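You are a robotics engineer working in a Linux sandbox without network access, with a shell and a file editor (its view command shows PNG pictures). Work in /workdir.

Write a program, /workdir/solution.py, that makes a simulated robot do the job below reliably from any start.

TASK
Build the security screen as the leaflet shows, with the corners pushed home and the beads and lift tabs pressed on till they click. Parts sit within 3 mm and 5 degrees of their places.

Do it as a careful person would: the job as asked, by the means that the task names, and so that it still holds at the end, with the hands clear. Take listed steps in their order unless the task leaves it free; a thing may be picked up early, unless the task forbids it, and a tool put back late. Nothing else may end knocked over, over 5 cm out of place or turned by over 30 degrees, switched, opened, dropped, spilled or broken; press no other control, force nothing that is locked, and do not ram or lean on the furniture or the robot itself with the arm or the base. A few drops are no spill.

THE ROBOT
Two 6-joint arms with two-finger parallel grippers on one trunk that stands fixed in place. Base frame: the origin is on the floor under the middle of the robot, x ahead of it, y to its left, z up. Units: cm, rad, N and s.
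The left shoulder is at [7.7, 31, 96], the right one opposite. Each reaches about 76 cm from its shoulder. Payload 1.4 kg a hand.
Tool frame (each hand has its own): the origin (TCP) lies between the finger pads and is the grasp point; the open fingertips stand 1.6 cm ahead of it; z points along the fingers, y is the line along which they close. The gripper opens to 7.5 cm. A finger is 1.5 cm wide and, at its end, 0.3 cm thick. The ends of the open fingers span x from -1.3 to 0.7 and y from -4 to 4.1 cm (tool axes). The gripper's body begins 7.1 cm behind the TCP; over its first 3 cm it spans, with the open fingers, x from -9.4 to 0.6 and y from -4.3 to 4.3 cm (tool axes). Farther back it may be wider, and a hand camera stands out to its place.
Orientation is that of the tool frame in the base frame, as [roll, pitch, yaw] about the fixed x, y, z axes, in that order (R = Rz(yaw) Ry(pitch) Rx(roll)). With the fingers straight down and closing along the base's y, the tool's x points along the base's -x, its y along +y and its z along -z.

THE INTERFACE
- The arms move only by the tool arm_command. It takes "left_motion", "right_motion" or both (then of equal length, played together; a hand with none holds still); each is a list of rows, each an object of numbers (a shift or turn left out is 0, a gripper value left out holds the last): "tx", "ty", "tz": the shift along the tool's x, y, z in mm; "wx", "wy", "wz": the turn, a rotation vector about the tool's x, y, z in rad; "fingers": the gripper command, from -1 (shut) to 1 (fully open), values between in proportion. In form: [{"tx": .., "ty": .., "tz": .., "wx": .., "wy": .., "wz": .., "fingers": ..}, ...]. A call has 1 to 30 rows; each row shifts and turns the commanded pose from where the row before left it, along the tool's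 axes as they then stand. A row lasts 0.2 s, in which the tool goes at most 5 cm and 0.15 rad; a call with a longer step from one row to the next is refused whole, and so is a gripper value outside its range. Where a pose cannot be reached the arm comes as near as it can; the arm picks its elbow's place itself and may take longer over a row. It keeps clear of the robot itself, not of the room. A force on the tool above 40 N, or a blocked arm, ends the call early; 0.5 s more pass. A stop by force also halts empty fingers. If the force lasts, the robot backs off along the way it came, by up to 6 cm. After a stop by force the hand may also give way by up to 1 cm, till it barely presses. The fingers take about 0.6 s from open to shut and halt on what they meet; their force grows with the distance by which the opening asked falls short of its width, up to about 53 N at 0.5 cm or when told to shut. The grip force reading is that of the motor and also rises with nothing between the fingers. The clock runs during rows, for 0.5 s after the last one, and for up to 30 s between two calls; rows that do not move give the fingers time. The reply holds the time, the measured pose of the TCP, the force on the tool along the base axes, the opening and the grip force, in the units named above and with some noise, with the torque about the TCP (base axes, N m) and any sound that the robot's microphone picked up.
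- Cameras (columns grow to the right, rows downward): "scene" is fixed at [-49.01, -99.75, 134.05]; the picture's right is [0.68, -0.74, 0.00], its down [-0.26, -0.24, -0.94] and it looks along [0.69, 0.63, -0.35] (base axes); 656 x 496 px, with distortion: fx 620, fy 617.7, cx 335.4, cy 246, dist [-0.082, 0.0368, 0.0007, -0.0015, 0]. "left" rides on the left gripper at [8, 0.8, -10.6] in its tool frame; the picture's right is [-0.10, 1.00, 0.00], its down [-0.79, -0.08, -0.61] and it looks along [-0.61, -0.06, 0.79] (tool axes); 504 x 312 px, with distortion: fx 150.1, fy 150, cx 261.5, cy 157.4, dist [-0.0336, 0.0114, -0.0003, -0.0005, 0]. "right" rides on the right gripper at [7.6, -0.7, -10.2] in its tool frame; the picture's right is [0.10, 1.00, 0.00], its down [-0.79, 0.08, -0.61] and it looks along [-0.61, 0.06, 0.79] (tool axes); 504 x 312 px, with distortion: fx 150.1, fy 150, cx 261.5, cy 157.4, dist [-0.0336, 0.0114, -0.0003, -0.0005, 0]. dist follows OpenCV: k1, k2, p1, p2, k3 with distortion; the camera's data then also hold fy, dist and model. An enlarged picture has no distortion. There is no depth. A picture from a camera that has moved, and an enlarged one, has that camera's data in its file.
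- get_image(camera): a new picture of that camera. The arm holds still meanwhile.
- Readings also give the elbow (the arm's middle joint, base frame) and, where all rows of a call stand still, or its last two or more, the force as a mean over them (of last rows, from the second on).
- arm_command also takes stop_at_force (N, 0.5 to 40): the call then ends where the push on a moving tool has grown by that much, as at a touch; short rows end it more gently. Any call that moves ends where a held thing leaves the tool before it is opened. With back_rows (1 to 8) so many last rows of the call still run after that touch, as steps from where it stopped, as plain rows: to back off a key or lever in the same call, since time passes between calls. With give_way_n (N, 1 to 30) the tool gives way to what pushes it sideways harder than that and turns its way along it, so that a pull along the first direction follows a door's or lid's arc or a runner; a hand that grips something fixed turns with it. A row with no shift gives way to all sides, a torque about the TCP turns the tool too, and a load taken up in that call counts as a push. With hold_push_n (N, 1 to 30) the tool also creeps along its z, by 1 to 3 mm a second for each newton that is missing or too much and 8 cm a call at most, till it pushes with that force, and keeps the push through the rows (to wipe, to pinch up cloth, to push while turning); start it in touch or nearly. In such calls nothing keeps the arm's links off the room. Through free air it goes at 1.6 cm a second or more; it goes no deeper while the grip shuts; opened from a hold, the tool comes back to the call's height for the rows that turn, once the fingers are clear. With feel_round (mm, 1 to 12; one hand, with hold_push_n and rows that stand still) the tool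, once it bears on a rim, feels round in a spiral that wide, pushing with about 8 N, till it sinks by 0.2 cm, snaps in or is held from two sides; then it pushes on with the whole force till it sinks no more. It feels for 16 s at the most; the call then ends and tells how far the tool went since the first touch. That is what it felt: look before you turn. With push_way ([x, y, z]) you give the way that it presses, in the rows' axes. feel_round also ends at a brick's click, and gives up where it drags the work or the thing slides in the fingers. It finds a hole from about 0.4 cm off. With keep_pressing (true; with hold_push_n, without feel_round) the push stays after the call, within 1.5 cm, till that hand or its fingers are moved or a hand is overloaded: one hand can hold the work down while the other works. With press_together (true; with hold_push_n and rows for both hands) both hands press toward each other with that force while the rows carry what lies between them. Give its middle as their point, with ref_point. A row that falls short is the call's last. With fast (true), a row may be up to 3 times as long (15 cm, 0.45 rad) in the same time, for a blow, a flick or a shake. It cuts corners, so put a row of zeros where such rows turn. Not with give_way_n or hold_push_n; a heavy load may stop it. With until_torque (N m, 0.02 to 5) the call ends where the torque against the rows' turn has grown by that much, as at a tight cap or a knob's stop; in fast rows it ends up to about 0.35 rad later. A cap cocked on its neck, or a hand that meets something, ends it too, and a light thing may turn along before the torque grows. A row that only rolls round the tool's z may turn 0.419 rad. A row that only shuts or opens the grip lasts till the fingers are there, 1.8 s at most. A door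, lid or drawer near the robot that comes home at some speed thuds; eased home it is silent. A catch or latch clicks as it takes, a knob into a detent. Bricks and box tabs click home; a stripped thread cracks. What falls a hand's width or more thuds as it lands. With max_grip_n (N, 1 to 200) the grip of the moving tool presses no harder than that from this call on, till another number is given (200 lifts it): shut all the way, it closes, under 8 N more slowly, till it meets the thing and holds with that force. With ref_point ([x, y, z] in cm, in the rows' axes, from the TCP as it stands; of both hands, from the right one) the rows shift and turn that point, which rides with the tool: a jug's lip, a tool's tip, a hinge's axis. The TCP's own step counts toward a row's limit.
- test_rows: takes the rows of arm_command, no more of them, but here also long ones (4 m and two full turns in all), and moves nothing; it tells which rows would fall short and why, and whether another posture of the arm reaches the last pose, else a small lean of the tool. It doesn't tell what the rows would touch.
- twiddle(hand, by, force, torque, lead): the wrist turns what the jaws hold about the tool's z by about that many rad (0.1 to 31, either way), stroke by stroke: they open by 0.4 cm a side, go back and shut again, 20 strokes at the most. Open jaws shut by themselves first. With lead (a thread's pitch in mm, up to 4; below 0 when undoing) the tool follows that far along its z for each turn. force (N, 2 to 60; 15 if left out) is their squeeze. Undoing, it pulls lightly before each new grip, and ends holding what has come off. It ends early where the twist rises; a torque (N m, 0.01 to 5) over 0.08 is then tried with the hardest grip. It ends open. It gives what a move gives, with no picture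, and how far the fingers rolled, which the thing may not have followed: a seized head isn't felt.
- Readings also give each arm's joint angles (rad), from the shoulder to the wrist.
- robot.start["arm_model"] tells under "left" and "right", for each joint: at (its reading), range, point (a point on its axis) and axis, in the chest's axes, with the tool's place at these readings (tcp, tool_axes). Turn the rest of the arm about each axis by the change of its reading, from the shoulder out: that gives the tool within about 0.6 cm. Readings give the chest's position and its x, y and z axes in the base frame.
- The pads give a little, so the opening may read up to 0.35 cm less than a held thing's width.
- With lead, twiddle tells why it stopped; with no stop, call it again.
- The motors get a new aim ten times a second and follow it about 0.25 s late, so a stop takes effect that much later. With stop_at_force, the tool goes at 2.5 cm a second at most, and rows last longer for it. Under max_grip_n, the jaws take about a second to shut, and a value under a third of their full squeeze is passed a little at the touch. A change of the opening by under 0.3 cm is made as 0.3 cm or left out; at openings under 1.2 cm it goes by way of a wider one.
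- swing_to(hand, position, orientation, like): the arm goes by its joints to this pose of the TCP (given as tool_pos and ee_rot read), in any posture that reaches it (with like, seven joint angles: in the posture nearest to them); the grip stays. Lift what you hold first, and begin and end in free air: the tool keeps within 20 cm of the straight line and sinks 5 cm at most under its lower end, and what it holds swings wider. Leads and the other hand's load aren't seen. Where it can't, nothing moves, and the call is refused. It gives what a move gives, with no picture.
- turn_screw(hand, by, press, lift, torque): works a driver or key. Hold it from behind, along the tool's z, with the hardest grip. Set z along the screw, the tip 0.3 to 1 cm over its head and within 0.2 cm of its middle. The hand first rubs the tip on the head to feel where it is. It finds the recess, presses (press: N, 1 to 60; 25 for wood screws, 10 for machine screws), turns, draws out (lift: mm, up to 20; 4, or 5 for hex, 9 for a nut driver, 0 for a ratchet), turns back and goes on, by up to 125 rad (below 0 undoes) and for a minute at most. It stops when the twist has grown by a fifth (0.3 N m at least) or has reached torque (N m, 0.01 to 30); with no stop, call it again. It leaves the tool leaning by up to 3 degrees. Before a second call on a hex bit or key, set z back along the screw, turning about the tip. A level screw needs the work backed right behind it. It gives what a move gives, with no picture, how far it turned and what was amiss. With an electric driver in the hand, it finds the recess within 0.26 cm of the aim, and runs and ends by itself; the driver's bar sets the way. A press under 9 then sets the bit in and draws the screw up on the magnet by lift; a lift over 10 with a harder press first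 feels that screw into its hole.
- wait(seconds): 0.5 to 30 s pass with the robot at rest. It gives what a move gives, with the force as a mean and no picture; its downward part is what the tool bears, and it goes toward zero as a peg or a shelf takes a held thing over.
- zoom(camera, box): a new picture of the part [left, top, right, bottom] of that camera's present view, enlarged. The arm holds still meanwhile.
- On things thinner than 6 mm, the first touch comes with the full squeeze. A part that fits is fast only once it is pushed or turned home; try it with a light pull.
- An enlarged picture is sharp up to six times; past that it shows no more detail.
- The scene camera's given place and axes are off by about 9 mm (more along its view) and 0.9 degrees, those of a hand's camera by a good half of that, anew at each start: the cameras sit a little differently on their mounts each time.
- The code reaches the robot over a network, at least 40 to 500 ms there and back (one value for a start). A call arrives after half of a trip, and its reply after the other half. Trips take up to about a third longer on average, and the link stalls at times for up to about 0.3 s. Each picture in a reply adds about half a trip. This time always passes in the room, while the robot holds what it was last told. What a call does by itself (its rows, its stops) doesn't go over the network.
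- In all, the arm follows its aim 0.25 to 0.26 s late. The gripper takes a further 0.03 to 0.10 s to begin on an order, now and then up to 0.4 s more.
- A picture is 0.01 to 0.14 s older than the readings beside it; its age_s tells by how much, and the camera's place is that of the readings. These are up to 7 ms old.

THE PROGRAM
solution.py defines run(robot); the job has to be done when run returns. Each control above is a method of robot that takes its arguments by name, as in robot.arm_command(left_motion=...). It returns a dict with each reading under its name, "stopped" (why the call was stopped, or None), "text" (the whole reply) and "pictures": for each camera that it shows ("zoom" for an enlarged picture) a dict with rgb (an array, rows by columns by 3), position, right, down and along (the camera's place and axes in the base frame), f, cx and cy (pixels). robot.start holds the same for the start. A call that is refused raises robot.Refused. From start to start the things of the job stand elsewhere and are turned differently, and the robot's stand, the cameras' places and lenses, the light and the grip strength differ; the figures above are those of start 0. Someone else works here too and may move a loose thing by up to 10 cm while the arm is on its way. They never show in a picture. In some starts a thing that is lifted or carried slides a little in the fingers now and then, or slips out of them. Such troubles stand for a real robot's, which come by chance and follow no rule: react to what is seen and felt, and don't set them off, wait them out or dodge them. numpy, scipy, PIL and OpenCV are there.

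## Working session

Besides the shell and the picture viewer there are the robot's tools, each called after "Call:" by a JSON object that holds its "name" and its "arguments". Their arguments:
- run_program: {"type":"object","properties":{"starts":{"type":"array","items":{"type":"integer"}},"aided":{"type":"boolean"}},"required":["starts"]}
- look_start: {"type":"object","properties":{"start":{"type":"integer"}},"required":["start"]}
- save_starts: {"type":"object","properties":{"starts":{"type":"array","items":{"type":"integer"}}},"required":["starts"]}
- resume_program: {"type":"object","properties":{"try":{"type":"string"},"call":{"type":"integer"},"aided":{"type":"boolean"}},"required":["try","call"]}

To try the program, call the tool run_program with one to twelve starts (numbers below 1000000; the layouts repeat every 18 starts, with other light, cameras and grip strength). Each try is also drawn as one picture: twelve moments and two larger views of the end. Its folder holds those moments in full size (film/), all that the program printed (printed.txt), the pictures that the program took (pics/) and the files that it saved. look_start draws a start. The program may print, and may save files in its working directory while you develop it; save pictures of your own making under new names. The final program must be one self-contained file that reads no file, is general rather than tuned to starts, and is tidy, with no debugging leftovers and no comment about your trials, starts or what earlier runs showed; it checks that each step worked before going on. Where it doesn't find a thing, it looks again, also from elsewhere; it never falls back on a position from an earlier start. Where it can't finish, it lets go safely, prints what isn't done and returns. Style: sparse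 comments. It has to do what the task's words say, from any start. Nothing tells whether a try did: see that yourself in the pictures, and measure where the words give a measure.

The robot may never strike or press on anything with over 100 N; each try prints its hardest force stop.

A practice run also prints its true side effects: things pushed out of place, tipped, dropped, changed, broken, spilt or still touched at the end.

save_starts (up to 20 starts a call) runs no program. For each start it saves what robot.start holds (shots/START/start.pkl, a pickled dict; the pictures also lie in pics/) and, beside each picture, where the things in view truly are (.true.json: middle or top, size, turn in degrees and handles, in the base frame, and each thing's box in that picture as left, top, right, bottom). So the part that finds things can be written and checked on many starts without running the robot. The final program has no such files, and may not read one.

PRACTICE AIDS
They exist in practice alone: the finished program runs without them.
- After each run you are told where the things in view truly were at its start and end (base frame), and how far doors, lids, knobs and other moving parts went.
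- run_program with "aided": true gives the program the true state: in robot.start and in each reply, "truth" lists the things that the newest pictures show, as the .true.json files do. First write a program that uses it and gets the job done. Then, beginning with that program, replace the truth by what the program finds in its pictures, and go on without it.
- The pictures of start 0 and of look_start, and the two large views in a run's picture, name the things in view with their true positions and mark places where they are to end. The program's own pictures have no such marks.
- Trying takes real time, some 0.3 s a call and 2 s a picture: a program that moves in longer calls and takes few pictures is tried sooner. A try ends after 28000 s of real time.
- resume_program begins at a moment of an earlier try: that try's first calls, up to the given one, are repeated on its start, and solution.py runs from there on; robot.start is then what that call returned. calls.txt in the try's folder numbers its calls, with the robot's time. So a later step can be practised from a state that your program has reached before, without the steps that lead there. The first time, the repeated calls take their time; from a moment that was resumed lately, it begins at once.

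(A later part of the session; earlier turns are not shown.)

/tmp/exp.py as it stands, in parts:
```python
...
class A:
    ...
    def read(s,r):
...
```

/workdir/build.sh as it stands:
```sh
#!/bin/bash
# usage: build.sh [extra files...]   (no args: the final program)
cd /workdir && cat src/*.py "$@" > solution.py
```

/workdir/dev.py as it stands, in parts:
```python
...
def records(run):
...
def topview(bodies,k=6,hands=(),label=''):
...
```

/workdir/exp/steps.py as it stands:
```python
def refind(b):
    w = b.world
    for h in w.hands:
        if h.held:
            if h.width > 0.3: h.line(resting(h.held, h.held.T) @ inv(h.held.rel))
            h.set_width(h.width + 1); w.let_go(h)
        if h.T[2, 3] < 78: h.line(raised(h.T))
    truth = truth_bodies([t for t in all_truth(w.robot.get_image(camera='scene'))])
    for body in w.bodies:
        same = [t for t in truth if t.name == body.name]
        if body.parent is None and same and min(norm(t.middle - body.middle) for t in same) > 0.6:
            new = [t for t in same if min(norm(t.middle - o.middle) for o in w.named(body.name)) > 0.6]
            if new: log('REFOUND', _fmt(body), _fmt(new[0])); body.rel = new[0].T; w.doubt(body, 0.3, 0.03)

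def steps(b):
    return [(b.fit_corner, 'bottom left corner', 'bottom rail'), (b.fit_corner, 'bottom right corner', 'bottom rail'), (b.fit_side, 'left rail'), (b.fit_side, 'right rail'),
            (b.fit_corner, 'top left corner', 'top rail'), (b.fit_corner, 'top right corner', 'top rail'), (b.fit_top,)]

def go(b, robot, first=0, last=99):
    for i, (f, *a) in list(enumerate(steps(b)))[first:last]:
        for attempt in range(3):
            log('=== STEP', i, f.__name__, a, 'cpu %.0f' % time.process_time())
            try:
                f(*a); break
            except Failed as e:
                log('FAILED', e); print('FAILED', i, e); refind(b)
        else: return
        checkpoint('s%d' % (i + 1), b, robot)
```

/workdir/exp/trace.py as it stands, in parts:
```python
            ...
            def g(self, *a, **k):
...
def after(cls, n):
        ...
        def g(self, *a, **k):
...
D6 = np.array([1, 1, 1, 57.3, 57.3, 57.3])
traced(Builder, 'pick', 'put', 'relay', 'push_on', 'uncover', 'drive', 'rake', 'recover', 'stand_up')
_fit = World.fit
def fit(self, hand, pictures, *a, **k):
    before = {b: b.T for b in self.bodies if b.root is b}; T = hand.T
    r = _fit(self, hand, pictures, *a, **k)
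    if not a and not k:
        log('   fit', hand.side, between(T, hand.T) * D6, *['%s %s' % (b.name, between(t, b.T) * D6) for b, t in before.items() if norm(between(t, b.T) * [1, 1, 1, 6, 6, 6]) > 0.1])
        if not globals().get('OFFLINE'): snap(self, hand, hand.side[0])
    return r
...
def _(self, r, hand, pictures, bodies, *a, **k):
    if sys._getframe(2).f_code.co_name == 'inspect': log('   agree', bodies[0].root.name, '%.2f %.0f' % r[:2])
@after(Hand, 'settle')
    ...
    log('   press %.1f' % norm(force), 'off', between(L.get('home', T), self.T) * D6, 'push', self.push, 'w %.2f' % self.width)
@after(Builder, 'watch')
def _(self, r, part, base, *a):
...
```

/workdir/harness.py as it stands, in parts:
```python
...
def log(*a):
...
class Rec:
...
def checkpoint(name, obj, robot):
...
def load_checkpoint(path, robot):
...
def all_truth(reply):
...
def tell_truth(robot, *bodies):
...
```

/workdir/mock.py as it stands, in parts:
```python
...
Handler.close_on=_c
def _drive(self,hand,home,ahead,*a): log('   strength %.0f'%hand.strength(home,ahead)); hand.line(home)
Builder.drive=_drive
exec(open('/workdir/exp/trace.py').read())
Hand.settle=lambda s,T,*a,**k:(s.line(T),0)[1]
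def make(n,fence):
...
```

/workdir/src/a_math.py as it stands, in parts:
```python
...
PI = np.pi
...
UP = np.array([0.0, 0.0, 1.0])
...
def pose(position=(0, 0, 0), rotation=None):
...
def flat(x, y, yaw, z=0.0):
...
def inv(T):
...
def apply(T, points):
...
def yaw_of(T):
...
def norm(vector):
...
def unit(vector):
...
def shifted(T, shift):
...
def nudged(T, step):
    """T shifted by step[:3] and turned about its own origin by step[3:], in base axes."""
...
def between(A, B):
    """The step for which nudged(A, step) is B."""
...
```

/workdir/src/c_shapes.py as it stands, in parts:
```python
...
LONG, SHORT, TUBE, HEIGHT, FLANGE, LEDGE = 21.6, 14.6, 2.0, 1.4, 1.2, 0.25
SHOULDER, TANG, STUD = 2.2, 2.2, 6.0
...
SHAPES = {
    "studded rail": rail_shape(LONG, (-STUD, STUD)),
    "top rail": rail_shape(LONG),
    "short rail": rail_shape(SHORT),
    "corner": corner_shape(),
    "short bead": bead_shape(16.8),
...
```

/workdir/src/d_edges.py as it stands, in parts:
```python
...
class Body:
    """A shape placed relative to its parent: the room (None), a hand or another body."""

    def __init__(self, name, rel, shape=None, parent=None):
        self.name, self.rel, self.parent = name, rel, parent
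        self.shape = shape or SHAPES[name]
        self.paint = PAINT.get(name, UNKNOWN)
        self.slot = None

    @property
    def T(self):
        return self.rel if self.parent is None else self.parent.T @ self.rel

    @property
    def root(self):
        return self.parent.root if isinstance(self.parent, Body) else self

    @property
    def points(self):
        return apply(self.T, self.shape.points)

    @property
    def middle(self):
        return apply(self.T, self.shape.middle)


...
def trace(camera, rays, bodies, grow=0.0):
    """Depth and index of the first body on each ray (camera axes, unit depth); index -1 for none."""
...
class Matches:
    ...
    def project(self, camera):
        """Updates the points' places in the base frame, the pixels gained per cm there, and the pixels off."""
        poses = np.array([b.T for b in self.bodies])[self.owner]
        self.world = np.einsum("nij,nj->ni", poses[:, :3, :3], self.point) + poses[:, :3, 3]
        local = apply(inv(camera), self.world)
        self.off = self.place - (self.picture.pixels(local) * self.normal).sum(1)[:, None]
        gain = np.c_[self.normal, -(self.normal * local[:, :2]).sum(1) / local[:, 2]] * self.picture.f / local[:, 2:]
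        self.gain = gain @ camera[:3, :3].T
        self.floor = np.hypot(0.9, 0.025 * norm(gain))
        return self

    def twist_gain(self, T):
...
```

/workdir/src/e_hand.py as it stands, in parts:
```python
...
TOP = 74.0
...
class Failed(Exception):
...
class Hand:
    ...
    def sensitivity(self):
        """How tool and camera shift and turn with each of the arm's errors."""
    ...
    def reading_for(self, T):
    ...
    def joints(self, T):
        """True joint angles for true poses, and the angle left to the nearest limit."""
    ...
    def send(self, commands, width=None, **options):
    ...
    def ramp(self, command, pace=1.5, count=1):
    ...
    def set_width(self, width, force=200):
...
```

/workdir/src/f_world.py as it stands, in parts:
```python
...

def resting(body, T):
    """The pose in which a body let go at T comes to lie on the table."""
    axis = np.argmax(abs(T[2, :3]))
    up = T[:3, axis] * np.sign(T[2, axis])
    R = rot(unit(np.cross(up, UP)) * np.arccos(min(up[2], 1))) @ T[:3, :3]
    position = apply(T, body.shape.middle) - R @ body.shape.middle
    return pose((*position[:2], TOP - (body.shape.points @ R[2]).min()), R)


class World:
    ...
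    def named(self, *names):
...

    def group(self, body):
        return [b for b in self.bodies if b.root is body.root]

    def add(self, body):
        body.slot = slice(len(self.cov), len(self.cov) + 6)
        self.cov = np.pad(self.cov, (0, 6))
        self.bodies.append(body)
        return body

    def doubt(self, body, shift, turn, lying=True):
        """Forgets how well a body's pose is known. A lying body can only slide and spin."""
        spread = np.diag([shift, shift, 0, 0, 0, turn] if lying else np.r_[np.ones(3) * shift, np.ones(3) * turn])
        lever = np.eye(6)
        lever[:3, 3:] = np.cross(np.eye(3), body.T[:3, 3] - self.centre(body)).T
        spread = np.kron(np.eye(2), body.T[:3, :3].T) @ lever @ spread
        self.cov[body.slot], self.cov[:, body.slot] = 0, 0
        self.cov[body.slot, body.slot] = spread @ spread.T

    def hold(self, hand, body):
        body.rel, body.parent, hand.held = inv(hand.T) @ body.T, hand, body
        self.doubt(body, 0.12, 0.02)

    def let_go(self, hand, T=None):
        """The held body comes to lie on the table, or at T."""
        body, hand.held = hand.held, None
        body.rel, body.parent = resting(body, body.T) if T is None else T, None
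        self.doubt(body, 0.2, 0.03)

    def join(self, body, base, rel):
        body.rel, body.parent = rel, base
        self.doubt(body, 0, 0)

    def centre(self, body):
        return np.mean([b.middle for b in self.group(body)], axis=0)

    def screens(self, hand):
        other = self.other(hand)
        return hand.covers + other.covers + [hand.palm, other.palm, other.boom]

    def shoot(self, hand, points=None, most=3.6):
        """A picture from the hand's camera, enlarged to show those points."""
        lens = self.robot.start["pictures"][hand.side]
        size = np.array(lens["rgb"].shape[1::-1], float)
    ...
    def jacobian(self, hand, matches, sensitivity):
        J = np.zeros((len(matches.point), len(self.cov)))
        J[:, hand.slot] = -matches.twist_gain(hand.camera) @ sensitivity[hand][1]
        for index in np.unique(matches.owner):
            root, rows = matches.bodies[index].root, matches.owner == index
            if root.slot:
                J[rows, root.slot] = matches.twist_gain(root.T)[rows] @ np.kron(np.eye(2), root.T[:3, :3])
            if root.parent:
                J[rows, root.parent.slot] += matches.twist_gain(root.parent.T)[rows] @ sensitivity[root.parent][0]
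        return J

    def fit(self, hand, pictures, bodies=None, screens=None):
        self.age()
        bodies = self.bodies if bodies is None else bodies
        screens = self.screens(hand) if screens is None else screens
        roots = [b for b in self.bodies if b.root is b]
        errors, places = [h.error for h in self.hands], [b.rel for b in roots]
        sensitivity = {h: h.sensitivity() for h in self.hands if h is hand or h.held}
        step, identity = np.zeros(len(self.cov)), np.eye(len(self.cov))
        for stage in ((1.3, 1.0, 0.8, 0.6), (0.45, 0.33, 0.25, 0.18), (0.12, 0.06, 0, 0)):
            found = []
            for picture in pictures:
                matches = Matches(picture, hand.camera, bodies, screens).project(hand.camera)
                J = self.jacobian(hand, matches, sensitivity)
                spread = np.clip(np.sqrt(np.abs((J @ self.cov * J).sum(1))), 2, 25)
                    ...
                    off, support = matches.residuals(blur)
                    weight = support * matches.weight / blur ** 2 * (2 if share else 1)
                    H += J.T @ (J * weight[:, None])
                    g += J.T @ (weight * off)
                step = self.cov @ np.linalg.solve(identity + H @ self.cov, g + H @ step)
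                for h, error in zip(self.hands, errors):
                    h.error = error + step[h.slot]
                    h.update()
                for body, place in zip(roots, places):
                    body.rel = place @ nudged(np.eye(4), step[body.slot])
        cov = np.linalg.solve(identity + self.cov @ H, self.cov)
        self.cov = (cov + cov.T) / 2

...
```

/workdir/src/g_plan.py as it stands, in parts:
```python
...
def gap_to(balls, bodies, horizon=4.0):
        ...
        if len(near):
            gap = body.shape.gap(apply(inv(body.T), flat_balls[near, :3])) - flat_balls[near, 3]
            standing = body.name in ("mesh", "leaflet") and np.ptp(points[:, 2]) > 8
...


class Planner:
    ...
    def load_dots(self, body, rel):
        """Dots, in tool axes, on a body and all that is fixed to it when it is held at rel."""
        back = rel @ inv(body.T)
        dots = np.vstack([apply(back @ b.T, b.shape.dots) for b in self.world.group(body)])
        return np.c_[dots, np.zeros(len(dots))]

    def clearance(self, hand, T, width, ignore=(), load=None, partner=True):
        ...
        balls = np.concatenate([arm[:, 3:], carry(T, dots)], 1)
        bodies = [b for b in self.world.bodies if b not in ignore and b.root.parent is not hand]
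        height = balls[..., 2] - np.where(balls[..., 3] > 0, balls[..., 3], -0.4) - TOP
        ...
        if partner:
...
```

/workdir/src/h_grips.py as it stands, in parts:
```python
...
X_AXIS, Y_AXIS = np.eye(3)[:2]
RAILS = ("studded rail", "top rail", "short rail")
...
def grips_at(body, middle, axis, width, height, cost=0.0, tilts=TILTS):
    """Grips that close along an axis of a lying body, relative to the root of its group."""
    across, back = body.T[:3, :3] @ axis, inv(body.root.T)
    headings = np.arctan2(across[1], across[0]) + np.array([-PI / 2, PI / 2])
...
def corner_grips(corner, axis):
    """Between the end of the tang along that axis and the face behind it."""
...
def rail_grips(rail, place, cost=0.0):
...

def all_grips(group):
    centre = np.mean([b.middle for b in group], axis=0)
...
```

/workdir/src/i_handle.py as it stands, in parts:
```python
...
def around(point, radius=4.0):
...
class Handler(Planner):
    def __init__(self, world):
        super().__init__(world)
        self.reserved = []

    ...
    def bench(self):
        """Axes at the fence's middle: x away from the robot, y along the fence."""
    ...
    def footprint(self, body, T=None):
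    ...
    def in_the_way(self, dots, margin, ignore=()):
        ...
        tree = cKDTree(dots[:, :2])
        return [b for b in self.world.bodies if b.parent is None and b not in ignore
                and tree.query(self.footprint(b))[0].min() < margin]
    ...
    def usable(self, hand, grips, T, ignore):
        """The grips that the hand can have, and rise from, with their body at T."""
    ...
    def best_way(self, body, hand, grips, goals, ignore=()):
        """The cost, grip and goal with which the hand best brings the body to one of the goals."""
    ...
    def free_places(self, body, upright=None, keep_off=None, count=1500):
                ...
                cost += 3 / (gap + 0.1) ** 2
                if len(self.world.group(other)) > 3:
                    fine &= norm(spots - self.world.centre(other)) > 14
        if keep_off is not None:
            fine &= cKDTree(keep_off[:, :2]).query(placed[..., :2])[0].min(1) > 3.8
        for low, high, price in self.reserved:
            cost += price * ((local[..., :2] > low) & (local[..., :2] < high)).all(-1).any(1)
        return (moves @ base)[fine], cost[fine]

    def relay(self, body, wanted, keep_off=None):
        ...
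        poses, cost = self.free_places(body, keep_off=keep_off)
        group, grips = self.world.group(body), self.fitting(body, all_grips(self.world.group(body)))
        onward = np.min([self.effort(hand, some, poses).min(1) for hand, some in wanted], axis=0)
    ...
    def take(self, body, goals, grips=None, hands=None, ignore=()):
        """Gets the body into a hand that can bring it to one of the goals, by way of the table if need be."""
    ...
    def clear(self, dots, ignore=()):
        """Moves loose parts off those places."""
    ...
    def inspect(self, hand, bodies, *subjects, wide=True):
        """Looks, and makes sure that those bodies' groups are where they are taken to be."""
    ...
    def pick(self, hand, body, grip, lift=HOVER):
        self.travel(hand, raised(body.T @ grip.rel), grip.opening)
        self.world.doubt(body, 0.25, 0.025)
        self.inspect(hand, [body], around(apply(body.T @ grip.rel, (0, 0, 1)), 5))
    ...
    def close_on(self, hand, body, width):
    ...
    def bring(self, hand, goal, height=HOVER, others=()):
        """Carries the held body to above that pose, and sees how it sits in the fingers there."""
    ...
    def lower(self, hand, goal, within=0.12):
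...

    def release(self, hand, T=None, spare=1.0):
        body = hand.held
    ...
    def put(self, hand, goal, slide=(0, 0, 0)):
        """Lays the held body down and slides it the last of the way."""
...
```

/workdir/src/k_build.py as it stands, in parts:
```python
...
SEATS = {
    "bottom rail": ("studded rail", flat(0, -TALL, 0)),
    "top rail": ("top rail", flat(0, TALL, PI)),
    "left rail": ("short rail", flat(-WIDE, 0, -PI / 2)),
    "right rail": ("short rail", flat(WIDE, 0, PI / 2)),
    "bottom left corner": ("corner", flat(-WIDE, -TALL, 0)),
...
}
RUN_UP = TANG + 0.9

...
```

View /workdir/v/a.png

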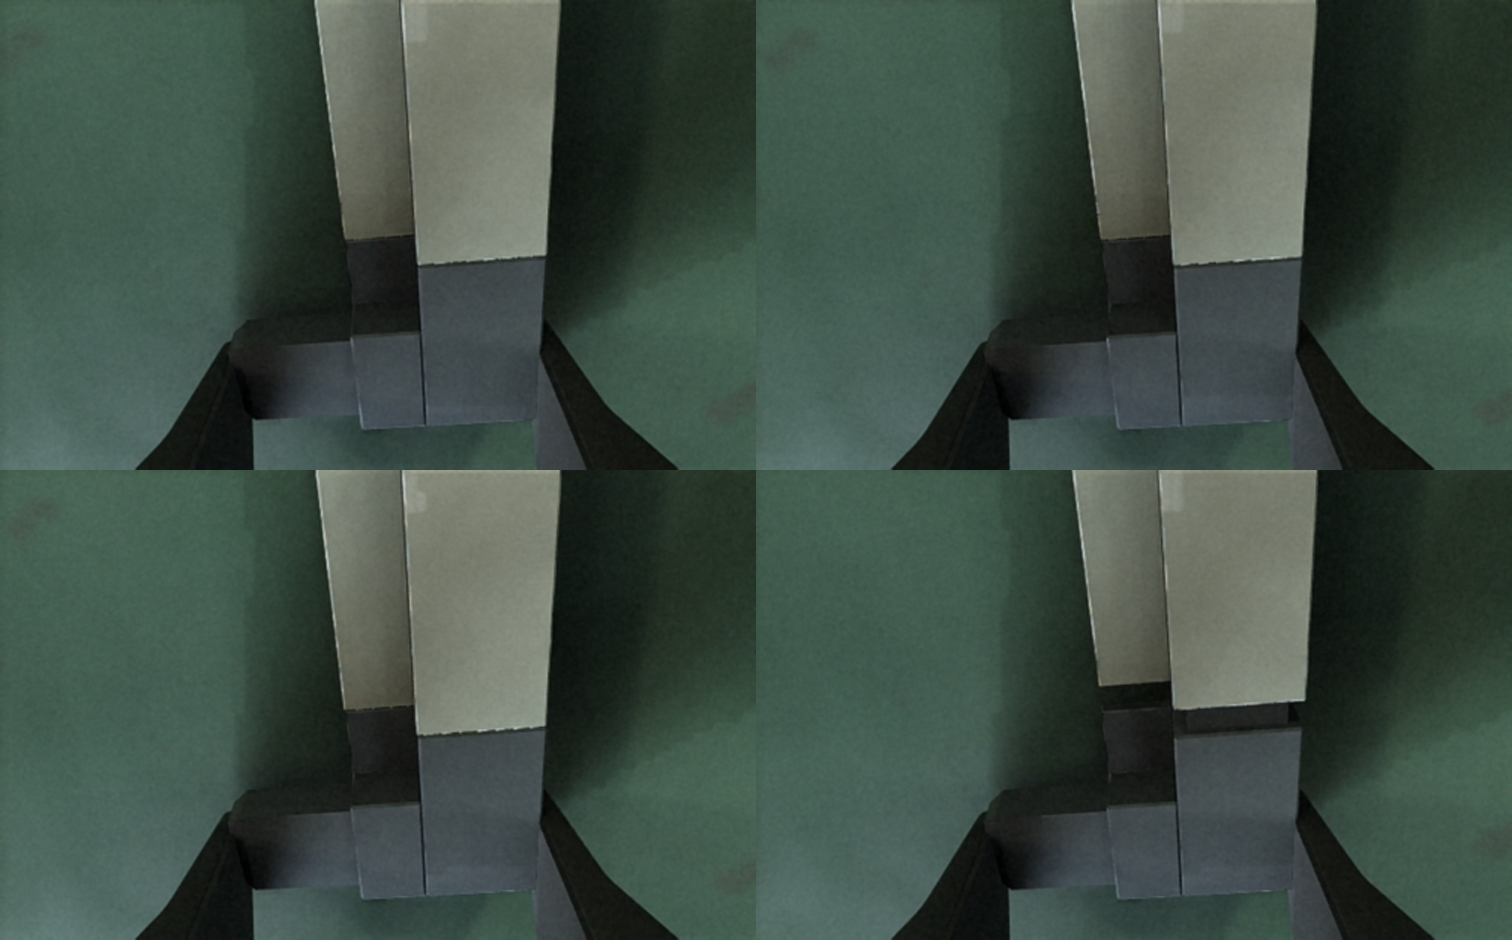

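```bash
cd /workdir && cat > /tmp/a.py <<'EOF'
exec(open('/workdir/dev.py').read())
R=records('015')
for i,(n,k,r) in enumerate(R):
    if i+40>=222:
        th=[(t['name'][:8],t['centre'],t['yaw'],t['tilt']) for t in all_truth(r) if 'stud' in t['name'] or ('corner' in t['name'] and 33<t['centre'][0]<42)]
        print(i+40,n,r.get('left_tool_pos'),r.get('left_ft_force'),r.get('left_width'),th)
print([t for t in all_truth(R[-1][2]) if 'stud' in t['name'] or 'corner' in t['name']][:2])
print(R[-1][2].keys())
EOF
python /tmp/a.py; python montage.py v/a.png 2 0.75 runs/015*/ov/0236_l_0.jpg runs/015*/ov/0236_l_1.jpg runs/015*/ov/0248_l_0.jpg runs/015*/ov/0248_l_1.jpg
```

```text
222 arm_command [36.97, 35.11, 75.63] [-3.2, 8.2, 3.7] 5.29 [('studded ', [36.1, 22.3, 75.0], -90.0, 0), ('screen c', [37.1, 33.6, 74.7], -90.0, 0)]
223 arm_command [36.98, 35.02, 75.64] [-1.7, 13.4, 5.5] 5.29 [('studded ', [36.1, 22.3, 75.0], -90.0, 0), ('screen c', [37.1, 33.6, 74.7], -90.0, 0)]
224 arm_command [37.0, 34.91, 75.67] [2.0, 17.7, 2.6] 5.29 [('studded ', [36.1, 22.3, 75.0], -90.0, 0), ('screen c', [37.2, 33.6, 74.7], -90.0, 0)]
225 arm_command [37.02, 34.8, 75.71] [0.3, 19.8, 3.6] 5.29 [('studded ', [36.1, 22.3, 75.0], -90.0, 0), ('screen c', [37.2, 33.6, 74.7], -90.0, 0)]
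226 arm_command [37.02, 34.71, 75.67] [1.7, 23.1, 2.1] 5.29 [('studded ', [36.2, 22.3, 75.0], -90.0, 0), ('screen c', [37.2, 33.6, 74.7], -90.0, 0)]
227 arm_command [36.92, 34.57, 75.65] [2.4, 25.6, 1.2] 5.29 [('studded ', [36.2, 22.3, 75.0], -90.0, 0), ('screen c', [37.2, 33.6, 74.7], -90.0, 0)]
228 arm_command [36.87, 34.48, 75.62] [0.5, 26.0, 4.2] 5.29 [('studded ', [36.2, 22.3, 75.0], -90.0, 0), ('screen c', [37.3, 33.6, 74.7], -90.0, 0)]
229 arm_command [37.57, 36.07, 75.73] [-0.9, 0.8, 0.8] 5.29 [('studded ', [36.3, 22.4, 75.0], -91.0, 0), ('screen c', [37.6, 34.3, 74.9], -91.0, 1)]
230 arm_command [37.43, 35.13, 75.73] [-2.8, -0.2, 0.7] 5.29 [('studded ', [36.3, 21.4, 76.2], -91.0, 4), ('screen c', [37.6, 33.3, 75.0], -90.0, 6)]
231 arm_command [37.22, 34.76, 75.72] [-0.4, 0.1, 1.3] 6.3 [('studded ', [36.3, 21.3, 75.2], -91.0, 1), ('screen c', [37.6, 33.2, 74.7], -90.0, 0)]
232 arm_command [36.36, 33.26, 79.05] [1.7, 1.1, -2.6] 6.3 [('studded ', [36.1, 21.3, 75.2], -89.0, 1), ('screen c', [37.1, 32.7, 74.7], -89.0, 0)]
233 get_image None None None [('studded ', [36.1, 21.3, 75.2], -89.0, 1), ('screen c', [37.1, 32.7, 74.7], -89.0, 0)]
234 arm_command [37.33, 34.66, 79.2] [1.6, 1.0, -0.8] 6.8 [('studded ', [36.1, 21.3, 75.2], -89.0, 1), ('screen c', [37.1, 32.7, 74.7], -89.0, 0)]
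235 zoom None None None [('studded ', [36.1, 21.3, 75.2], -89.0, 1), ('screen c', [37.1, 32.7, 74.7], -89.0, 0)]
236 zoom None None None [('studded ', [36.1, 21.3, 75.2], -89.0, 1), ('screen c', [37.1, 32.7, 74.7], -89.0, 0)]
237 arm_command [37.47, 34.48, 78.27] [-0.1, 0.9, 1.5] 6.8 [('studded ', [36.1, 21.3, 75.2], -89.0, 1), ('screen c', [37.1, 32.7, 74.7], -89.0, 0)]
238 arm_command [37.46, 34.48, 76.08] [-0.9, 0.0, 0.7] 6.8 [('studded ', [36.1, 21.3, 75.2], -89.0, 1), ('screen c', [37.1, 32.7, 74.7], -89.0, 0)]
239 arm_command [37.23, 34.27, 75.63] [0.6, 0.5, 0.9] 6.8 [('studded ', [36.1, 21.3, 75.2], -89.0, 1), ('screen c', [37.1, 32.7, 74.7], -89.0, 0)]
240 arm_command [37.04, 34.36, 75.5] [-1.4, -1.1, 0.4] 6.8 [('studded ', [36.1, 21.3, 75.2], -89.0, 1), ('screen c', [37.1, 32.7, 74.7], -89.0, 0)]
241 arm_command [37.07, 34.25, 75.55] [-1.1, -0.3, 0.3] 6.8 [('studded ', [36.1, 21.3, 75.2], -89.0, 1), ('screen c', [37.1, 32.7, 74.7], -89.0, 0)]
242 arm_command [37.09, 34.27, 75.55] [-1.0, -0.5, 0.0] 5.29 [('studded ', [36.1, 21.3, 75.2], -89.0, 1), ('screen c', [37.1, 32.7, 74.7], -90.0, 0)]
243 arm_command [37.09, 34.27, 75.55] [-0.8, -0.1, -0.3] 5.29 [('studded ', [36.1, 21.3, 75.2], -89.0, 1), ('screen c', [37.1, 32.7, 74.7], -90.0, 0)]
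244 zoom None None None [('studded ', [36.1, 21.3, 75.2], -89.0, 1), ('screen c', [37.1, 32.7, 74.7], -90.0, 0)]
245 arm_command [37.21, 34.32, 78.82] [0.9, 0.9, -2.9] 5.29 [('studded ', [36.4, 21.4, 78.1], -89.0, 1), ('screen c', [37.2, 32.7, 78.0], -90.0, 1)]
246 arm_command [37.37, 58.65, 78.95] [-3.7, -3.2, -0.3] 5.29 [('studded ', [44.3, 47.7, 78.0], -53.0, 1), ('screen c', [38.3, 57.4, 77.9], -54.0, 0)]
247 zoom None None None [('studded ', [44.3, 47.7, 78.0], -53.0, 1), ('screen c', [38.3, 57.4, 77.9], -54.0, 0)]
248 zoom None None None [('studded ', [44.3, 47.7, 78.0], -53.0, 1), ('screen c', [38.3, 57.4, 77.9], -54.0, 0)]
249 arm_command [37.37, 58.83, 75.72] [-1.3, -1.8, 1.0] 5.29 [('studded ', [44.3, 47.8, 75.0], -53.0, 0), ('screen c', [38.3, 57.5, 74.7], -54.0, 1)]
250 arm_command [37.4, 58.83, 75.76] [-1.3, -2.5, 0.8] 6.3 [('studded ', [44.3, 47.8, 74.9], -53.0, 0), ('screen c', [38.3, 57.5, 74.7], -54.0, 0)]
251 arm_command [37.4, 58.74, 78.88] [-3.5, -3.9, -1.5] 6.3 [('studded ', [44.3, 47.8, 74.9], -53.0, 0), ('screen c', [38.3, 57.5, 74.7], -54.0, 0)]
252 get_image None None None [('studded ', [44.3, 47.8, 74.9], -53.0, 0), ('screen c', [38.3, 57.5, 74.7], -54.0, 0)]
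[{'name': 'studded bottom rail', 'centre': [44.3, 47.8, 74.9], 'size': [21.6, 3.2, 1.9], 'yaw': -53.0, 'tilt': 0, 'foot_top_z': [74.0, 75.9]}, {'name': 'screen corner stake', 'centre': [38.3, 57.5, 74.7], 'size': [5.4, 5.4, 1.4], 'yaw': -54.0, 'tilt': 0, 'foot_top_z': [74.0, 75.4]}]
dict_keys(['stopped', 'text', 'taken', 'truth', 'pictures'])
```

View /workdir/v/a.png

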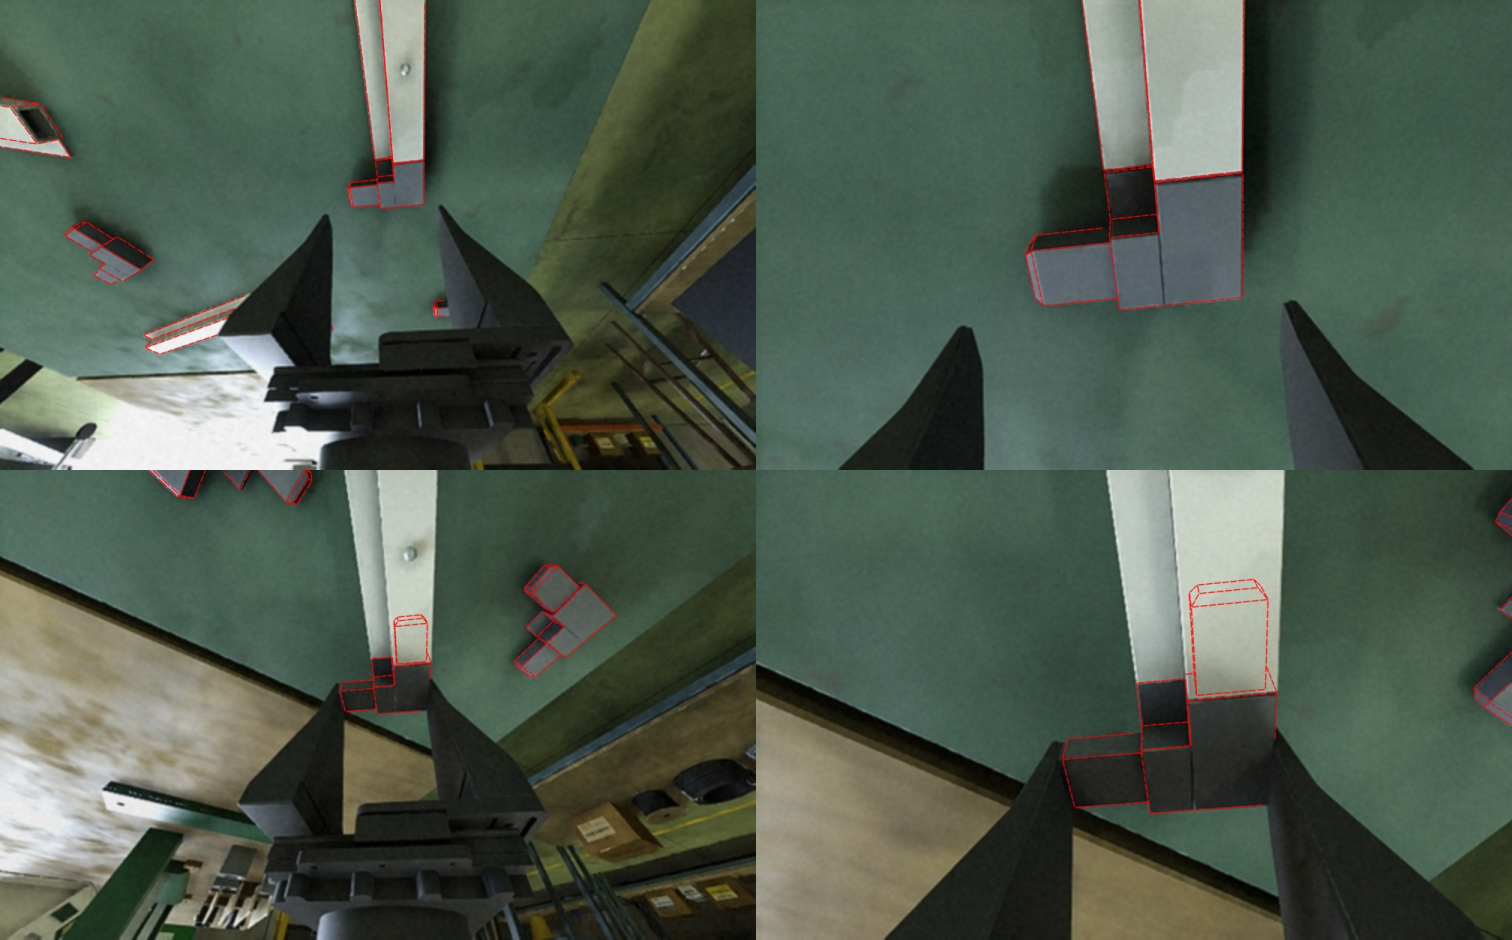

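```bash
cd /workdir && cp -r src old/src2
python - <<'EOF'
import re
def sub(f, a, b, n=1):
    s=open(f).read(); assert a in s,(f,a); open(f,'w').write(s.replace(a,b) if n==0 else s.replace(a,b,n))
f='src/d_edges.py'
sub(f,'"""A shape placed relative to its parent: the room (None), a hand or another body."""','"""A shape placed relative to its parent: the room (None) or a hand. Its riders go along when it is moved."""')
sub(f,'        self.slot = None\n','        self.slot, self.riders = None, []\n')
sub(f,'''    def root(self):
        return self.parent.root if isinstance(self.parent, Body) else self
''','''    def group(self):
        return [self] + self.riders
''')
f='src/f_world.py'
s=open(f).read()
a=s.index('    def group(self, body):'); b=s.index('    def screens(self, hand):')
s=s[:a]+'''    def add(self, body):
        body.slot = slice(len(self.cov), len(self.cov) + 6)
        self.cov = np.pad(self.cov, (0, 6))
        self.bodies.append(body)
        return body

    def doubt(self, bodies, shift, turn, lying=True):
        """Allows for the bodies having moved as one. Lying bodies can only slide and spin."""
        spread = np.diag([shift, shift, 0, 0, 0, turn] if lying else [shift] * 3 + [turn] * 3)
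        centre = np.mean([b.middle for b in bodies], axis=0)
        effect = np.zeros((len(self.cov), 6))
        for body in bodies:
            lever = np.eye(6)
            lever[:3, 3:] = np.cross(np.eye(3), body.T[:3, 3] - centre).T
            effect[body.slot] = np.kron(np.eye(2), body.T[:3, :3].T) @ lever @ spread
        self.cov += effect @ effect.T

    def loosen(self, bodies, shift, turn):
        """Allows for loosely joined bodies having moved, together and each for itself."""
        for some in [bodies] + [[body] for body in bodies]:
            self.doubt(some, shift, turn)

    def place(self, body, T, parent=None):
        body.rel, body.parent = T if parent is None else inv(parent.T) @ T, parent
        self.cov[body.slot], self.cov[:, body.slot] = 0, 0

    def hold(self, hand, body):
        hand.held = body
        for member in body.group:
            self.place(member, member.T, hand)
        self.loosen(body.group, 0.09, 0.015)

    def let_go(self, hand, level=TOP):
        body, hand.held = hand.held, None
        for member in body.group:
            self.place(member, resting(member, member.T, level))
        self.loosen(body.group, 0.15, 0.02)

'''+s[b:]
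s=s.replace('''def resting(body, T):
    """The pose in which a body let go at T comes to lie on the table."""''','''def resting(body, T, level=TOP):
    """The pose in which a body let go at T comes to lie at that level."""''').replace('TOP - (body.shape.points','level - (body.shape.points')
s=s.replace('''            root, rows = matches.bodies[index].root, matches.owner == index
            if root.slot:
                J[rows, root.slot] = matches.twist_gain(root.T)[rows] @ np.kron(np.eye(2), root.T[:3, :3])
            if root.parent:
                J[rows, root.parent.slot] += matches.twist_gain(root.parent.T)[rows] @ sensitivity[root.parent][0]
''','''            body, rows = matches.bodies[index], matches.owner == index
            if body.slot:
                J[rows, body.slot] = matches.twist_gain(body.T)[rows] @ np.kron(np.eye(2), body.T[:3, :3])
            if body.parent:
                J[rows, body.parent.slot] += matches.twist_gain(body.parent.T)[rows] @ sensitivity[body.parent][0]
''').replace('''        roots = [b for b in self.bodies if b.root is b]
''','').replace('for b in roots]','for b in self.bodies]').replace('zip(roots, places)','zip(self.bodies, places)')
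open(f,'w').write(s)
f='src/g_plan.py'
sub(f,'self.world.group(body)','body.group'); sub(f,'b.root.parent','b.parent'); sub(f,'a body and all that is fixed to it','a body and its riders')
f='src/h_grips.py'
sub(f,', relative to the root of its group',''); sub(f,'inv(body.root.T)','inv(body.T)')
s=open(f).read(); s=s[:s.index('def all_grips')]+'''def all_grips(body):
    if body.name == "corner":
        return (corner_grips(body, X_AXIS) + grips_at(body, (3.3, 0, 0), Y_AXIS, 1.56, 0.2, 3)
                + corner_grips(body, Y_AXIS) + grips_at(body, (0, 3.3, 0), X_AXIS, 1.56, 0.2, 3))
    if body.name == "tab":
        return grips_at(body, (0, 0, 0.6), X_AXIS, 2.8, 0.25)
    grips = []
    for place in (body.shape.points[:, 0].max() - 1.3) * np.array([0, -0.3, 0.3, -0.65, 0.65, -1, 1]):
        cost = 0.04 * place ** 2
        grips += rail_grips(body, place, cost) if body.name in RAILS else grips_at(body, (place, 0, 0), Y_AXIS, 1.1, 0.25, cost)
    return grips
'''; open(f,'w').write(s)
f='src/i_handle.py'
s=open(f).read()
s=s.replace('all_grips(self.world.group(body))','all_grips(body)').replace('all_grips(group)','all_grips(body)').replace('self.world.group(body)','body.group')
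s=s.replace('''                if len(self.world.group(other)) > 3:
                    fine &= norm(spots - self.world.centre(other)) > 14
''','').replace('''        for low, high, price in self.reserved:
            cost += price * ((local[..., :2] > low) & (local[..., :2] < high)).all(-1).any(1)
''','''        cost += 6 * (cKDTree(self.reserved[:, :2]).query(placed[..., :2])[0].min(1) < 3.8)
''').replace('self.reserved = []','self.reserved = np.zeros((1, 2))').replace('self.world.doubt(body,','self.world.doubt(body.group,')
open(f,'w').write(s)
f='src/k_build.py'
s=open(f).read(); s=s[:s.index('RUN_UP =')]+'''FRAME = list(SEATS)[:8]
JOINTS = [(corner, rail) for corner in FRAME[4:] for rail in FRAME[:4] if rail.split()[0] in corner]
RUN_UP = TANG + 0.8


def joint_axes(corner, rail):
    """In the screen's axes: the origin at the tang's root, x along the tang."""
    start = SEATS[corner][1][:2, 3]
    way = unit(SEATS[rail][1][:2, 3] - start)
    return flat(*(start + SHOULDER * way), np.arctan2(way[1], way[0]), HEIGHT / 2)


def grid(xs, ys, z=0.0):
    return np.array([(x, y, z) for x in np.arange(*xs) for y in np.arange(*ys)])


class Builder(Handler):
    def __init__(self, world):
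        super().__init__(world)
        self.parts = {}
        x, y = self.bench[:2, 3]
        self.site = flat(max(x + 1.5, 40), y + 29, -PI / 2, TOP)
        self.reserved = apply(self.site, grid((-17, 18), (-11, 14)))

    def screen(self, seat="bottom rail"):
        """The screen's axes, as the part in that seat has them."""
        return self.parts[seat].T @ inv(SEATS[seat][1])

    def play(self, corner, rail):
        """The gap at a joint, how far the tang's tip lies to the side of the tube's axis, and the angle."""
        axes = joint_axes(corner, rail)
        mouth = inv(self.screen(corner) @ axes) @ self.screen(rail) @ axes
        return np.array([*mouth[:2, 3], yaw_of(mouth)])

    def spare(self, seat, near):
        loose = [b for b in self.world.named(SEATS[seat][0]) if b not in self.parts.values()]
        return min(loose, key=lambda b: cKDTree(near[:, :2]).query(b.middle[:2])[0]
                   + 3 * cKDTree(self.reserved[:, :2]).query(b.middle[:2])[0])

    def lay_rail(self, seat):
        rail = self.world.named(SEATS[seat][0])[0]
        screen = self.site if seat == "bottom rail" else self.screen() @ pose(RUN_UP * Y_AXIS)
        goal = screen @ SEATS[seat][1]
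        area = self.footprint(rail, goal)
        if seat == "top rail":
            area = np.vstack([area, apply(self.screen(), grid((-10, 11), (-7, 12)))[:, :2]])
        self.clear(area, [rail, *self.parts.values()])
        hand, goal = self.take(rail, [goal], hands=[self.world.left])
        self.put(hand, goal)
        self.parts[seat] = rail

    def fit_corner(self, seat, onto):
        way = joint_axes(seat, onto)[:3, 0]
        free_tang = X_AXIS if SEATS[seat][1][:3, 1] @ way > 0.5 else Y_AXIS
        self.line_up(seat, onto, way, lambda corner: corner_grips(corner, free_tang))
        self.slide_on(seat, onto, way, [(seat, onto)])

    def fit_side(self, seat):
        mouth = -SEATS[seat][1][1, 0]
        self.line_up(seat, "bottom rail", -Y_AXIS,
                     lambda rail: [g for place in (0, 2, 4) for g in rail_grips(rail, mouth * place, 0.1 * (place - 2) ** 2)])
        self.slide_on(seat, "bottom rail", -Y_AXIS, [(c, r) for c, r in JOINTS if r == seat and "bottom" in c])

    def fit_top(self):
        hand, rail = self.world.left, self.parts["top rail"]
        rail.riders = [self.parts["top left corner"], self.parts["top right corner"]]
        grips = [g for place in (-2.5, 2.5) for g in rail_grips(rail, place) if g.rel[0, 0] * place > 0]
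        self.pick(hand, rail, self.best_way(rail, hand, grips, [rail.T])[1], 0)
        self.slide_on("top rail", "bottom rail", -Y_AXIS, [("top left corner", "left rail"), ("top right corner", "right rail")])
        rail.riders = []

    def line_up(self, seat, onto, way, grips_on):
        """Sets a part down a run-up short of its seat, and grips it anew so that it lies flat."""
        hand = self.world.left

        def at(gap):
            return self.screen(onto) @ shifted(SEATS[seat][1], -gap * way)

        area = np.vstack([apply(at(gap), SHAPES[SEATS[seat][0]].dots) for gap in (0, RUN_UP)])
        part = self.spare(seat, area)
        self.clear(area, [part, *self.parts.values()])
        grips = grips_on(part)
        for grip in grips:
            grip.cost -= 0.5 * (SEATS[seat][1] @ grip.rel)[:3, 0] @ way
        self.take(part, [at(RUN_UP)], self.usable(hand, grips, at(0), [part]), [hand])
        self.world.doubt([self.parts[onto]], 0.2, 0.02)
        self.bring(hand, at(RUN_UP), others=[self.parts[onto]])
        self.lower(hand, at(RUN_UP))
        width = hand.width
        hand.set_width(width + 0.5)
        self.world.let_go(hand)
        self.close_on(hand, part, width + 0.1)
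        self.parts[seat] = part

    def slide_on(self, seat, onto, way, joints):
        """Slides the held part home along the table, watching how the loose parts ahead of it give way."""
        world, hand, part = self.world, self.world.left, self.parts[seat]
        lying = [b for b in self.parts.values() if b.parent is None]
        sign = joint_axes(*joints[0])[:3, 0] @ way
        trim, start = between(hand.reading_for(hand.T), hand.command), hand.T
        last_gap, last, waits, wiggle = np.inf, hand.T, 0, 0
        for step in range(30):
            world.loosen(lying, 0.06, 0.006)
            world.loosen(part.group, 0.03, 0.004)
            spots = np.vstack([around((self.screen(onto) @ joint_axes(*joint))[:3, 3], 6) for joint in joints])
            self.inspect(hand, [part], spots, wide=step == 0)
            plays = np.array([self.play(*joint) for joint in joints])
            gap, offset = plays[:, :2].mean(0)
            ahead = self.screen(onto)[:3, :3] @ way
            side, moved = np.cross(UP, ahead), between(last, hand.T)[:3] @ ahead
            stuck = moved > 0.12 and last_gap - gap < 0.4 * moved
            if plays[:, 0].max() < 0.07 and last_gap < 0.15:
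                break
            if between(start, hand.T)[:3] @ ahead + gap > RUN_UP + 2:
                raise Failed("the %s does not slide home" % seat)
            wiggle = (-np.sign(wiggle) or 1) * stuck
            home = self.screen(onto) @ SEATS[seat][1] @ inv(part.rel)
            miss = between(hand.T, home)
            miss[:3] -= miss[:3] @ ahead * ahead
            miss[:3] += np.clip(gap - 0.7, 0, 1) * (offset - miss[:3] @ side) * side
            stride = 0.3 if gap > TANG - 0.5 else np.clip(gap + 0.05, 0.2, 0.6)
            if gap > TANG + 0.45:
                stride = gap - TANG - 0.25
            elif gap > TANG and abs(offset) > 0.05 and waits < 3:
                stride, waits = 0, waits + 1
            last_gap, last = gap, hand.T
            aim = nudged(hand.T, miss + np.r_[stride * ahead + 0.06 * wiggle * side, 0.012 * wiggle * UP])
            hand.send(hand.ramp(nudged(hand.reading_for(aim), trim), 0.25))
            trim = np.clip(trim + 0.6 * between(hand.T, aim), -TRIM, TRIM)
        self.release(hand)


TRIM = np.array([0.8, 0.8, 0.3, 0.04, 0.04, 0.04])
'''
open(f,'w').write(s)
f='exp/trace.py'
s=open(f).read()
s=s.replace("for b in self.bodies if b.root is b}","for b in self.bodies}").replace("bodies[0].root.name","bodies[0].name").replace("'push_on', 'uncover', 'drive'","'slide_on', 'uncover'")
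s=s[:s.index("@after(Builder, 'watch')")]+'''@after(Hand, 'send')
def _(self, r, *a, **k):
    F = sys._getframe(2)
    if F.f_code.co_name == 'slide_on':
        L = F.f_locals
        log('   slide plays', (L['plays'] * [1, 1, 57.3]).ravel(), 'moved %.2f wig %d stride %.2f' % (L['moved'], L['wiggle'], L['stride']), 'err', between(L['aim'], self.T) * D6, 'push', self.push)
def report(b):
    for j in JOINTS:
        if j[0] in b.parts and j[1] in b.parts: log('   joint', j, b.play(*j) * [1, 1, 57.3])
    tell_truth(b.world.robot, *b.parts.values())
'''
open(f,'w').write(s)
f='exp/steps.py'
s=open(f).read()
s=s.replace('body.rel = new[0].T; w.doubt(body, 0.3, 0.03)','w.place(body, new[0].T); w.doubt([body], 0.3, 0.03)')
a=s.index('    return [(b.fit_corner'); b=s.index('def go')
s=s[:a]+'''    return [(b.lay_rail, 'bottom rail'), (b.fit_corner, 'bottom left corner', 'bottom rail'), (b.fit_corner, 'bottom right corner', 'bottom rail'), (b.fit_side, 'left rail'), (b.fit_side, 'right rail'),
            (b.lay_rail, 'top rail'), (b.fit_corner, 'top left corner', 'top rail'), (b.fit_corner, 'top right corner', 'top rail'), (b.fit_top,)]

'''+s[b:]
s=s.replace("        checkpoint('s%d'","        report(b); checkpoint('s%d'")
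open(f,'w').write(s)
EOF
cat > exp/e7.py <<'EOF'

def run(robot):
    robot = Rec(robot)
    w, p = load_checkpoint('/workdir/runs/008*/ck/0040*', robot)
    for h in w.hands: h.bend, h.out_of_step = np.zeros(6), False
    for b in w.bodies: b.riders = []
    go(Builder(w), robot)
EOF
python - <<'EOF'
s=open('/workdir/mock.py').read()
a=s.index('def _drive'); b=s.index("exec(open('/workdir/exp/trace")
open('/workdir/mock.py','w').write(s[:a]+s[b:])
EOF
cat > /tmp/m.py <<'EOF'
exec(open('/workdir/mock.py').read()); exec(open('/workdir/exp/steps.py').read())
b=make(4,(35.31,1.98))
for f,*a in steps(b): log('==',f.__name__,a); f(*a)
cv2.imwrite('/workdir/v/a.png',topview(b.world.bodies))
EOF
time python /tmp/m.py | grep -v "slide plays" | cut -c1-150
```

```text
[0 0] == lay_rail ['bottom rail']
[0 0] relay <corner [28.3 29.3]> [[left,[..66]]] ..
[0 0] pick left <corner [28.3 29.3]> grip(w5.4 c0.0 at [-0.   1.7  1.8] tilt 0)
[1 3]    agree corner 1.00 10
[6 9] put left T([29.6 55.3 74. ] yaw 35)
[7 13]    agree corner 1.00 10Traceback (most recent call last):
  File "/tmp/m.py", line 3, in <module>
    for f,*a in steps(b): log('==',f.__name__,a); f(*a)
                                                  ~^^^^
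  File "/workdir/src/k_build.py", line 70, in lay_rail
    self.clear(area, [rail, *self.parts.values()])
    ~~~~~~~~~~^^^^^^^^^^^^^^^^^^^^^^^^^^^^^^^^^^^^
  File "/workdir/src/i_handle.py", line 146, in clear
    self.relay(body, [(self.world.left, self.fitting(body, all_grips(body)))], dots)
    ~~~~~~~~~~^^^^^^^^^^^^^^^^^^^^^^^^^^^^^^^^^^^^^^^^^^^^^^^^^^^^^^^^^^^^^^^^^^^^^^
  File "<string>", line 16, in g
  File "/workdir/src/i_handle.py", line 116, in relay
    self.put(hand, goal)
    ~~~~~~~~^^^^^^^^^^^^
  File "<string>", line 16, in g
  File "/workdir/src/i_handle.py", line 209, in put
    self.release(hand)
    ~~~~~~~~~~~~^^^^^^
  File "/workdir/src/i_handle.py", line 197, in release
    self.world.let_go(hand, T)
    ~~~~~~~~~~~~~~~~~^^^^^^^^^
  File "/workdir/src/f_world.py", line 66, in let_go
    self.place(member, resting(member, member.T, level))
                       ~~~~~~~^^^^^^^^^^^^^^^^^^^^^^^^^
  File "/workdir/src/f_world.py", line 10, in resting
    return pose((*position[:2], level - (body.shape.points @ R[2]).min()), R)
                                ~~~~~~^~~~~~~~~~~~~~~~~~~~~~~~~~~~~~~~~~
TypeError: unsupported operand type(s) for -: 'NoneType' and 'float'

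real	0m0.812s
user	0m0.915s
sys	0m0.081s
```

```bash
cd /workdir && sed -i 's/def release(self, hand, T=None, spare=1.0)/def release(self, hand, level=TOP, spare=1.0)/; s/self.world.let_go(hand, T)/self.world.let_go(hand, level)/' src/i_handle.py && sed -i '/sign = joint_axes/d' src/k_build.py && time python /tmp/m.py | grep -v "slide plays\|agree" | cut -c1-150; ./build.sh harness.py exp/trace.py exp/steps.py exp/e7.py
```

```text
[0 0] == lay_rail ['bottom rail']
[0 0] relay <corner [28.3 29.3]> [[left,[..66]]] ..
[0 0] pick left <corner [28.3 29.3]> grip(w5.4 c0.0 at [-0.   1.7  1.8] tilt 0)
[6 9] put left T([29.6 55.3 74. ] yaw 35)
[11 18] relay <short rail [32.7 13.4]> [[left,[..280]]] ..
[11 18] pick left <short rail [32.7 13.4]> grip(w2.0 c0.0 at [0. 0. 2.] tilt 0)
[17 30] put left T([27.7  0.4 74. ] yaw -94)
[23 41] pick left <studded rail [57.4  5.3]> grip(w2.0 c0.5 at [-0.6  0.   2.1] tilt 28)
[29 50] put left T([30.5 31.  74. ] yaw -90)
[34 59] == fit_corner ['bottom left corner', 'bottom rail']
[34 59] pick left <corner [40.3 40.8]> grip(w5.4 c0.6 at [0.3 1.7 1.9] tilt -15)
[46 79] slide_on bottom left corner bottom rail [1. 0. 0.] [[bottom left corner,bottom rail]]
[56 91] == fit_corner ['bottom right corner', 'bottom rail']
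[56 91] pick left <corner [48.5 53.7]> grip(w5.4 c-0.5 at [1.7 0.1 1.9] tilt 7)
[68 110] slide_on bottom right corner bottom rail [-1.  0.  0.] [[bottom right corner,bottom rail]]
[78 122] == fit_side ['left rail']
[78 122] relay <short rail [65.2 26.5]> [[left,[..56]]] ..
[78 122] pick left <short rail [65.2 26.5]> grip(w2.0 c0.5 at [-0.6  0.   2.1] tilt 28)
[84 132] put left T([54.4 22.7 74. ] yaw -93)
[89 140] pick left <short rail [55.  22.7]> grip(w2.0 c-0.5 at [2. 0. 2.] tilt 0)
[101 163] slide_on left rail bottom rail [-0. -1. -0.] [[bottom left corner,left rail]]
[111 176] == fit_side ['right rail']
[111 176] relay <top rail [42.3 12. ]> [[left,[..280]]] ..
[111 176] pick left <top rail [42.3 12. ]> grip(w2.0 c0.3 at [0.4 0.  2.1] tilt 21)
[117 185] put left T([56.5  6.2 74. ] yaw 177)
[122 194] pick left <short rail [28.3  0.3]> grip(w2.0 c-0.5 at [-2.1 -0.   2.1] tilt 7)
[134 216] slide_on right rail bottom rail [-0. -1. -0.] [[bottom right corner,right rail]]
[144 228] == lay_rail ['top rail']
[144 228] pick left <top rail [56.5  5.6]> grip(w2.0 c0.3 at [0.4 0.  2.1] tilt 21)
[150 237] put left T([52.5 31.  74. ] yaw 90)
[155 245] == fit_corner ['top left corner', 'top rail']
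[155 245] pick left <corner [63.7 38.2]> grip(w5.4 c0.3 at [ 1.7 -0.4  1.9] tilt 21)
[167 266] slide_on top left corner top rail [1. 0. 0.] [[top left corner,top rail]]
[177 279] == fit_corner ['top right corner', 'top rail']
[177 279] pick left <corner [30.  57.6]> grip(w5.4 c0.0 at [0.1 1.7 1.9] tilt -7)
[189 300] slide_on top right corner top rail [-1.  0.  0.] [[top right corner,top rail]]
[199 312] == fit_top []
[199 312] pick left <top rail [51.9 31. ]> grip(w2.0 c0.0 at [-2.4 -0.   2.1] tilt -7) 0
[205 319] slide_on top rail bottom rail [-0. -1. -0.] [[top left corner,left rail],[top right corner,right rail]]
real	0m3.593s
user	0m3.412s
sys	0m0.195s
```

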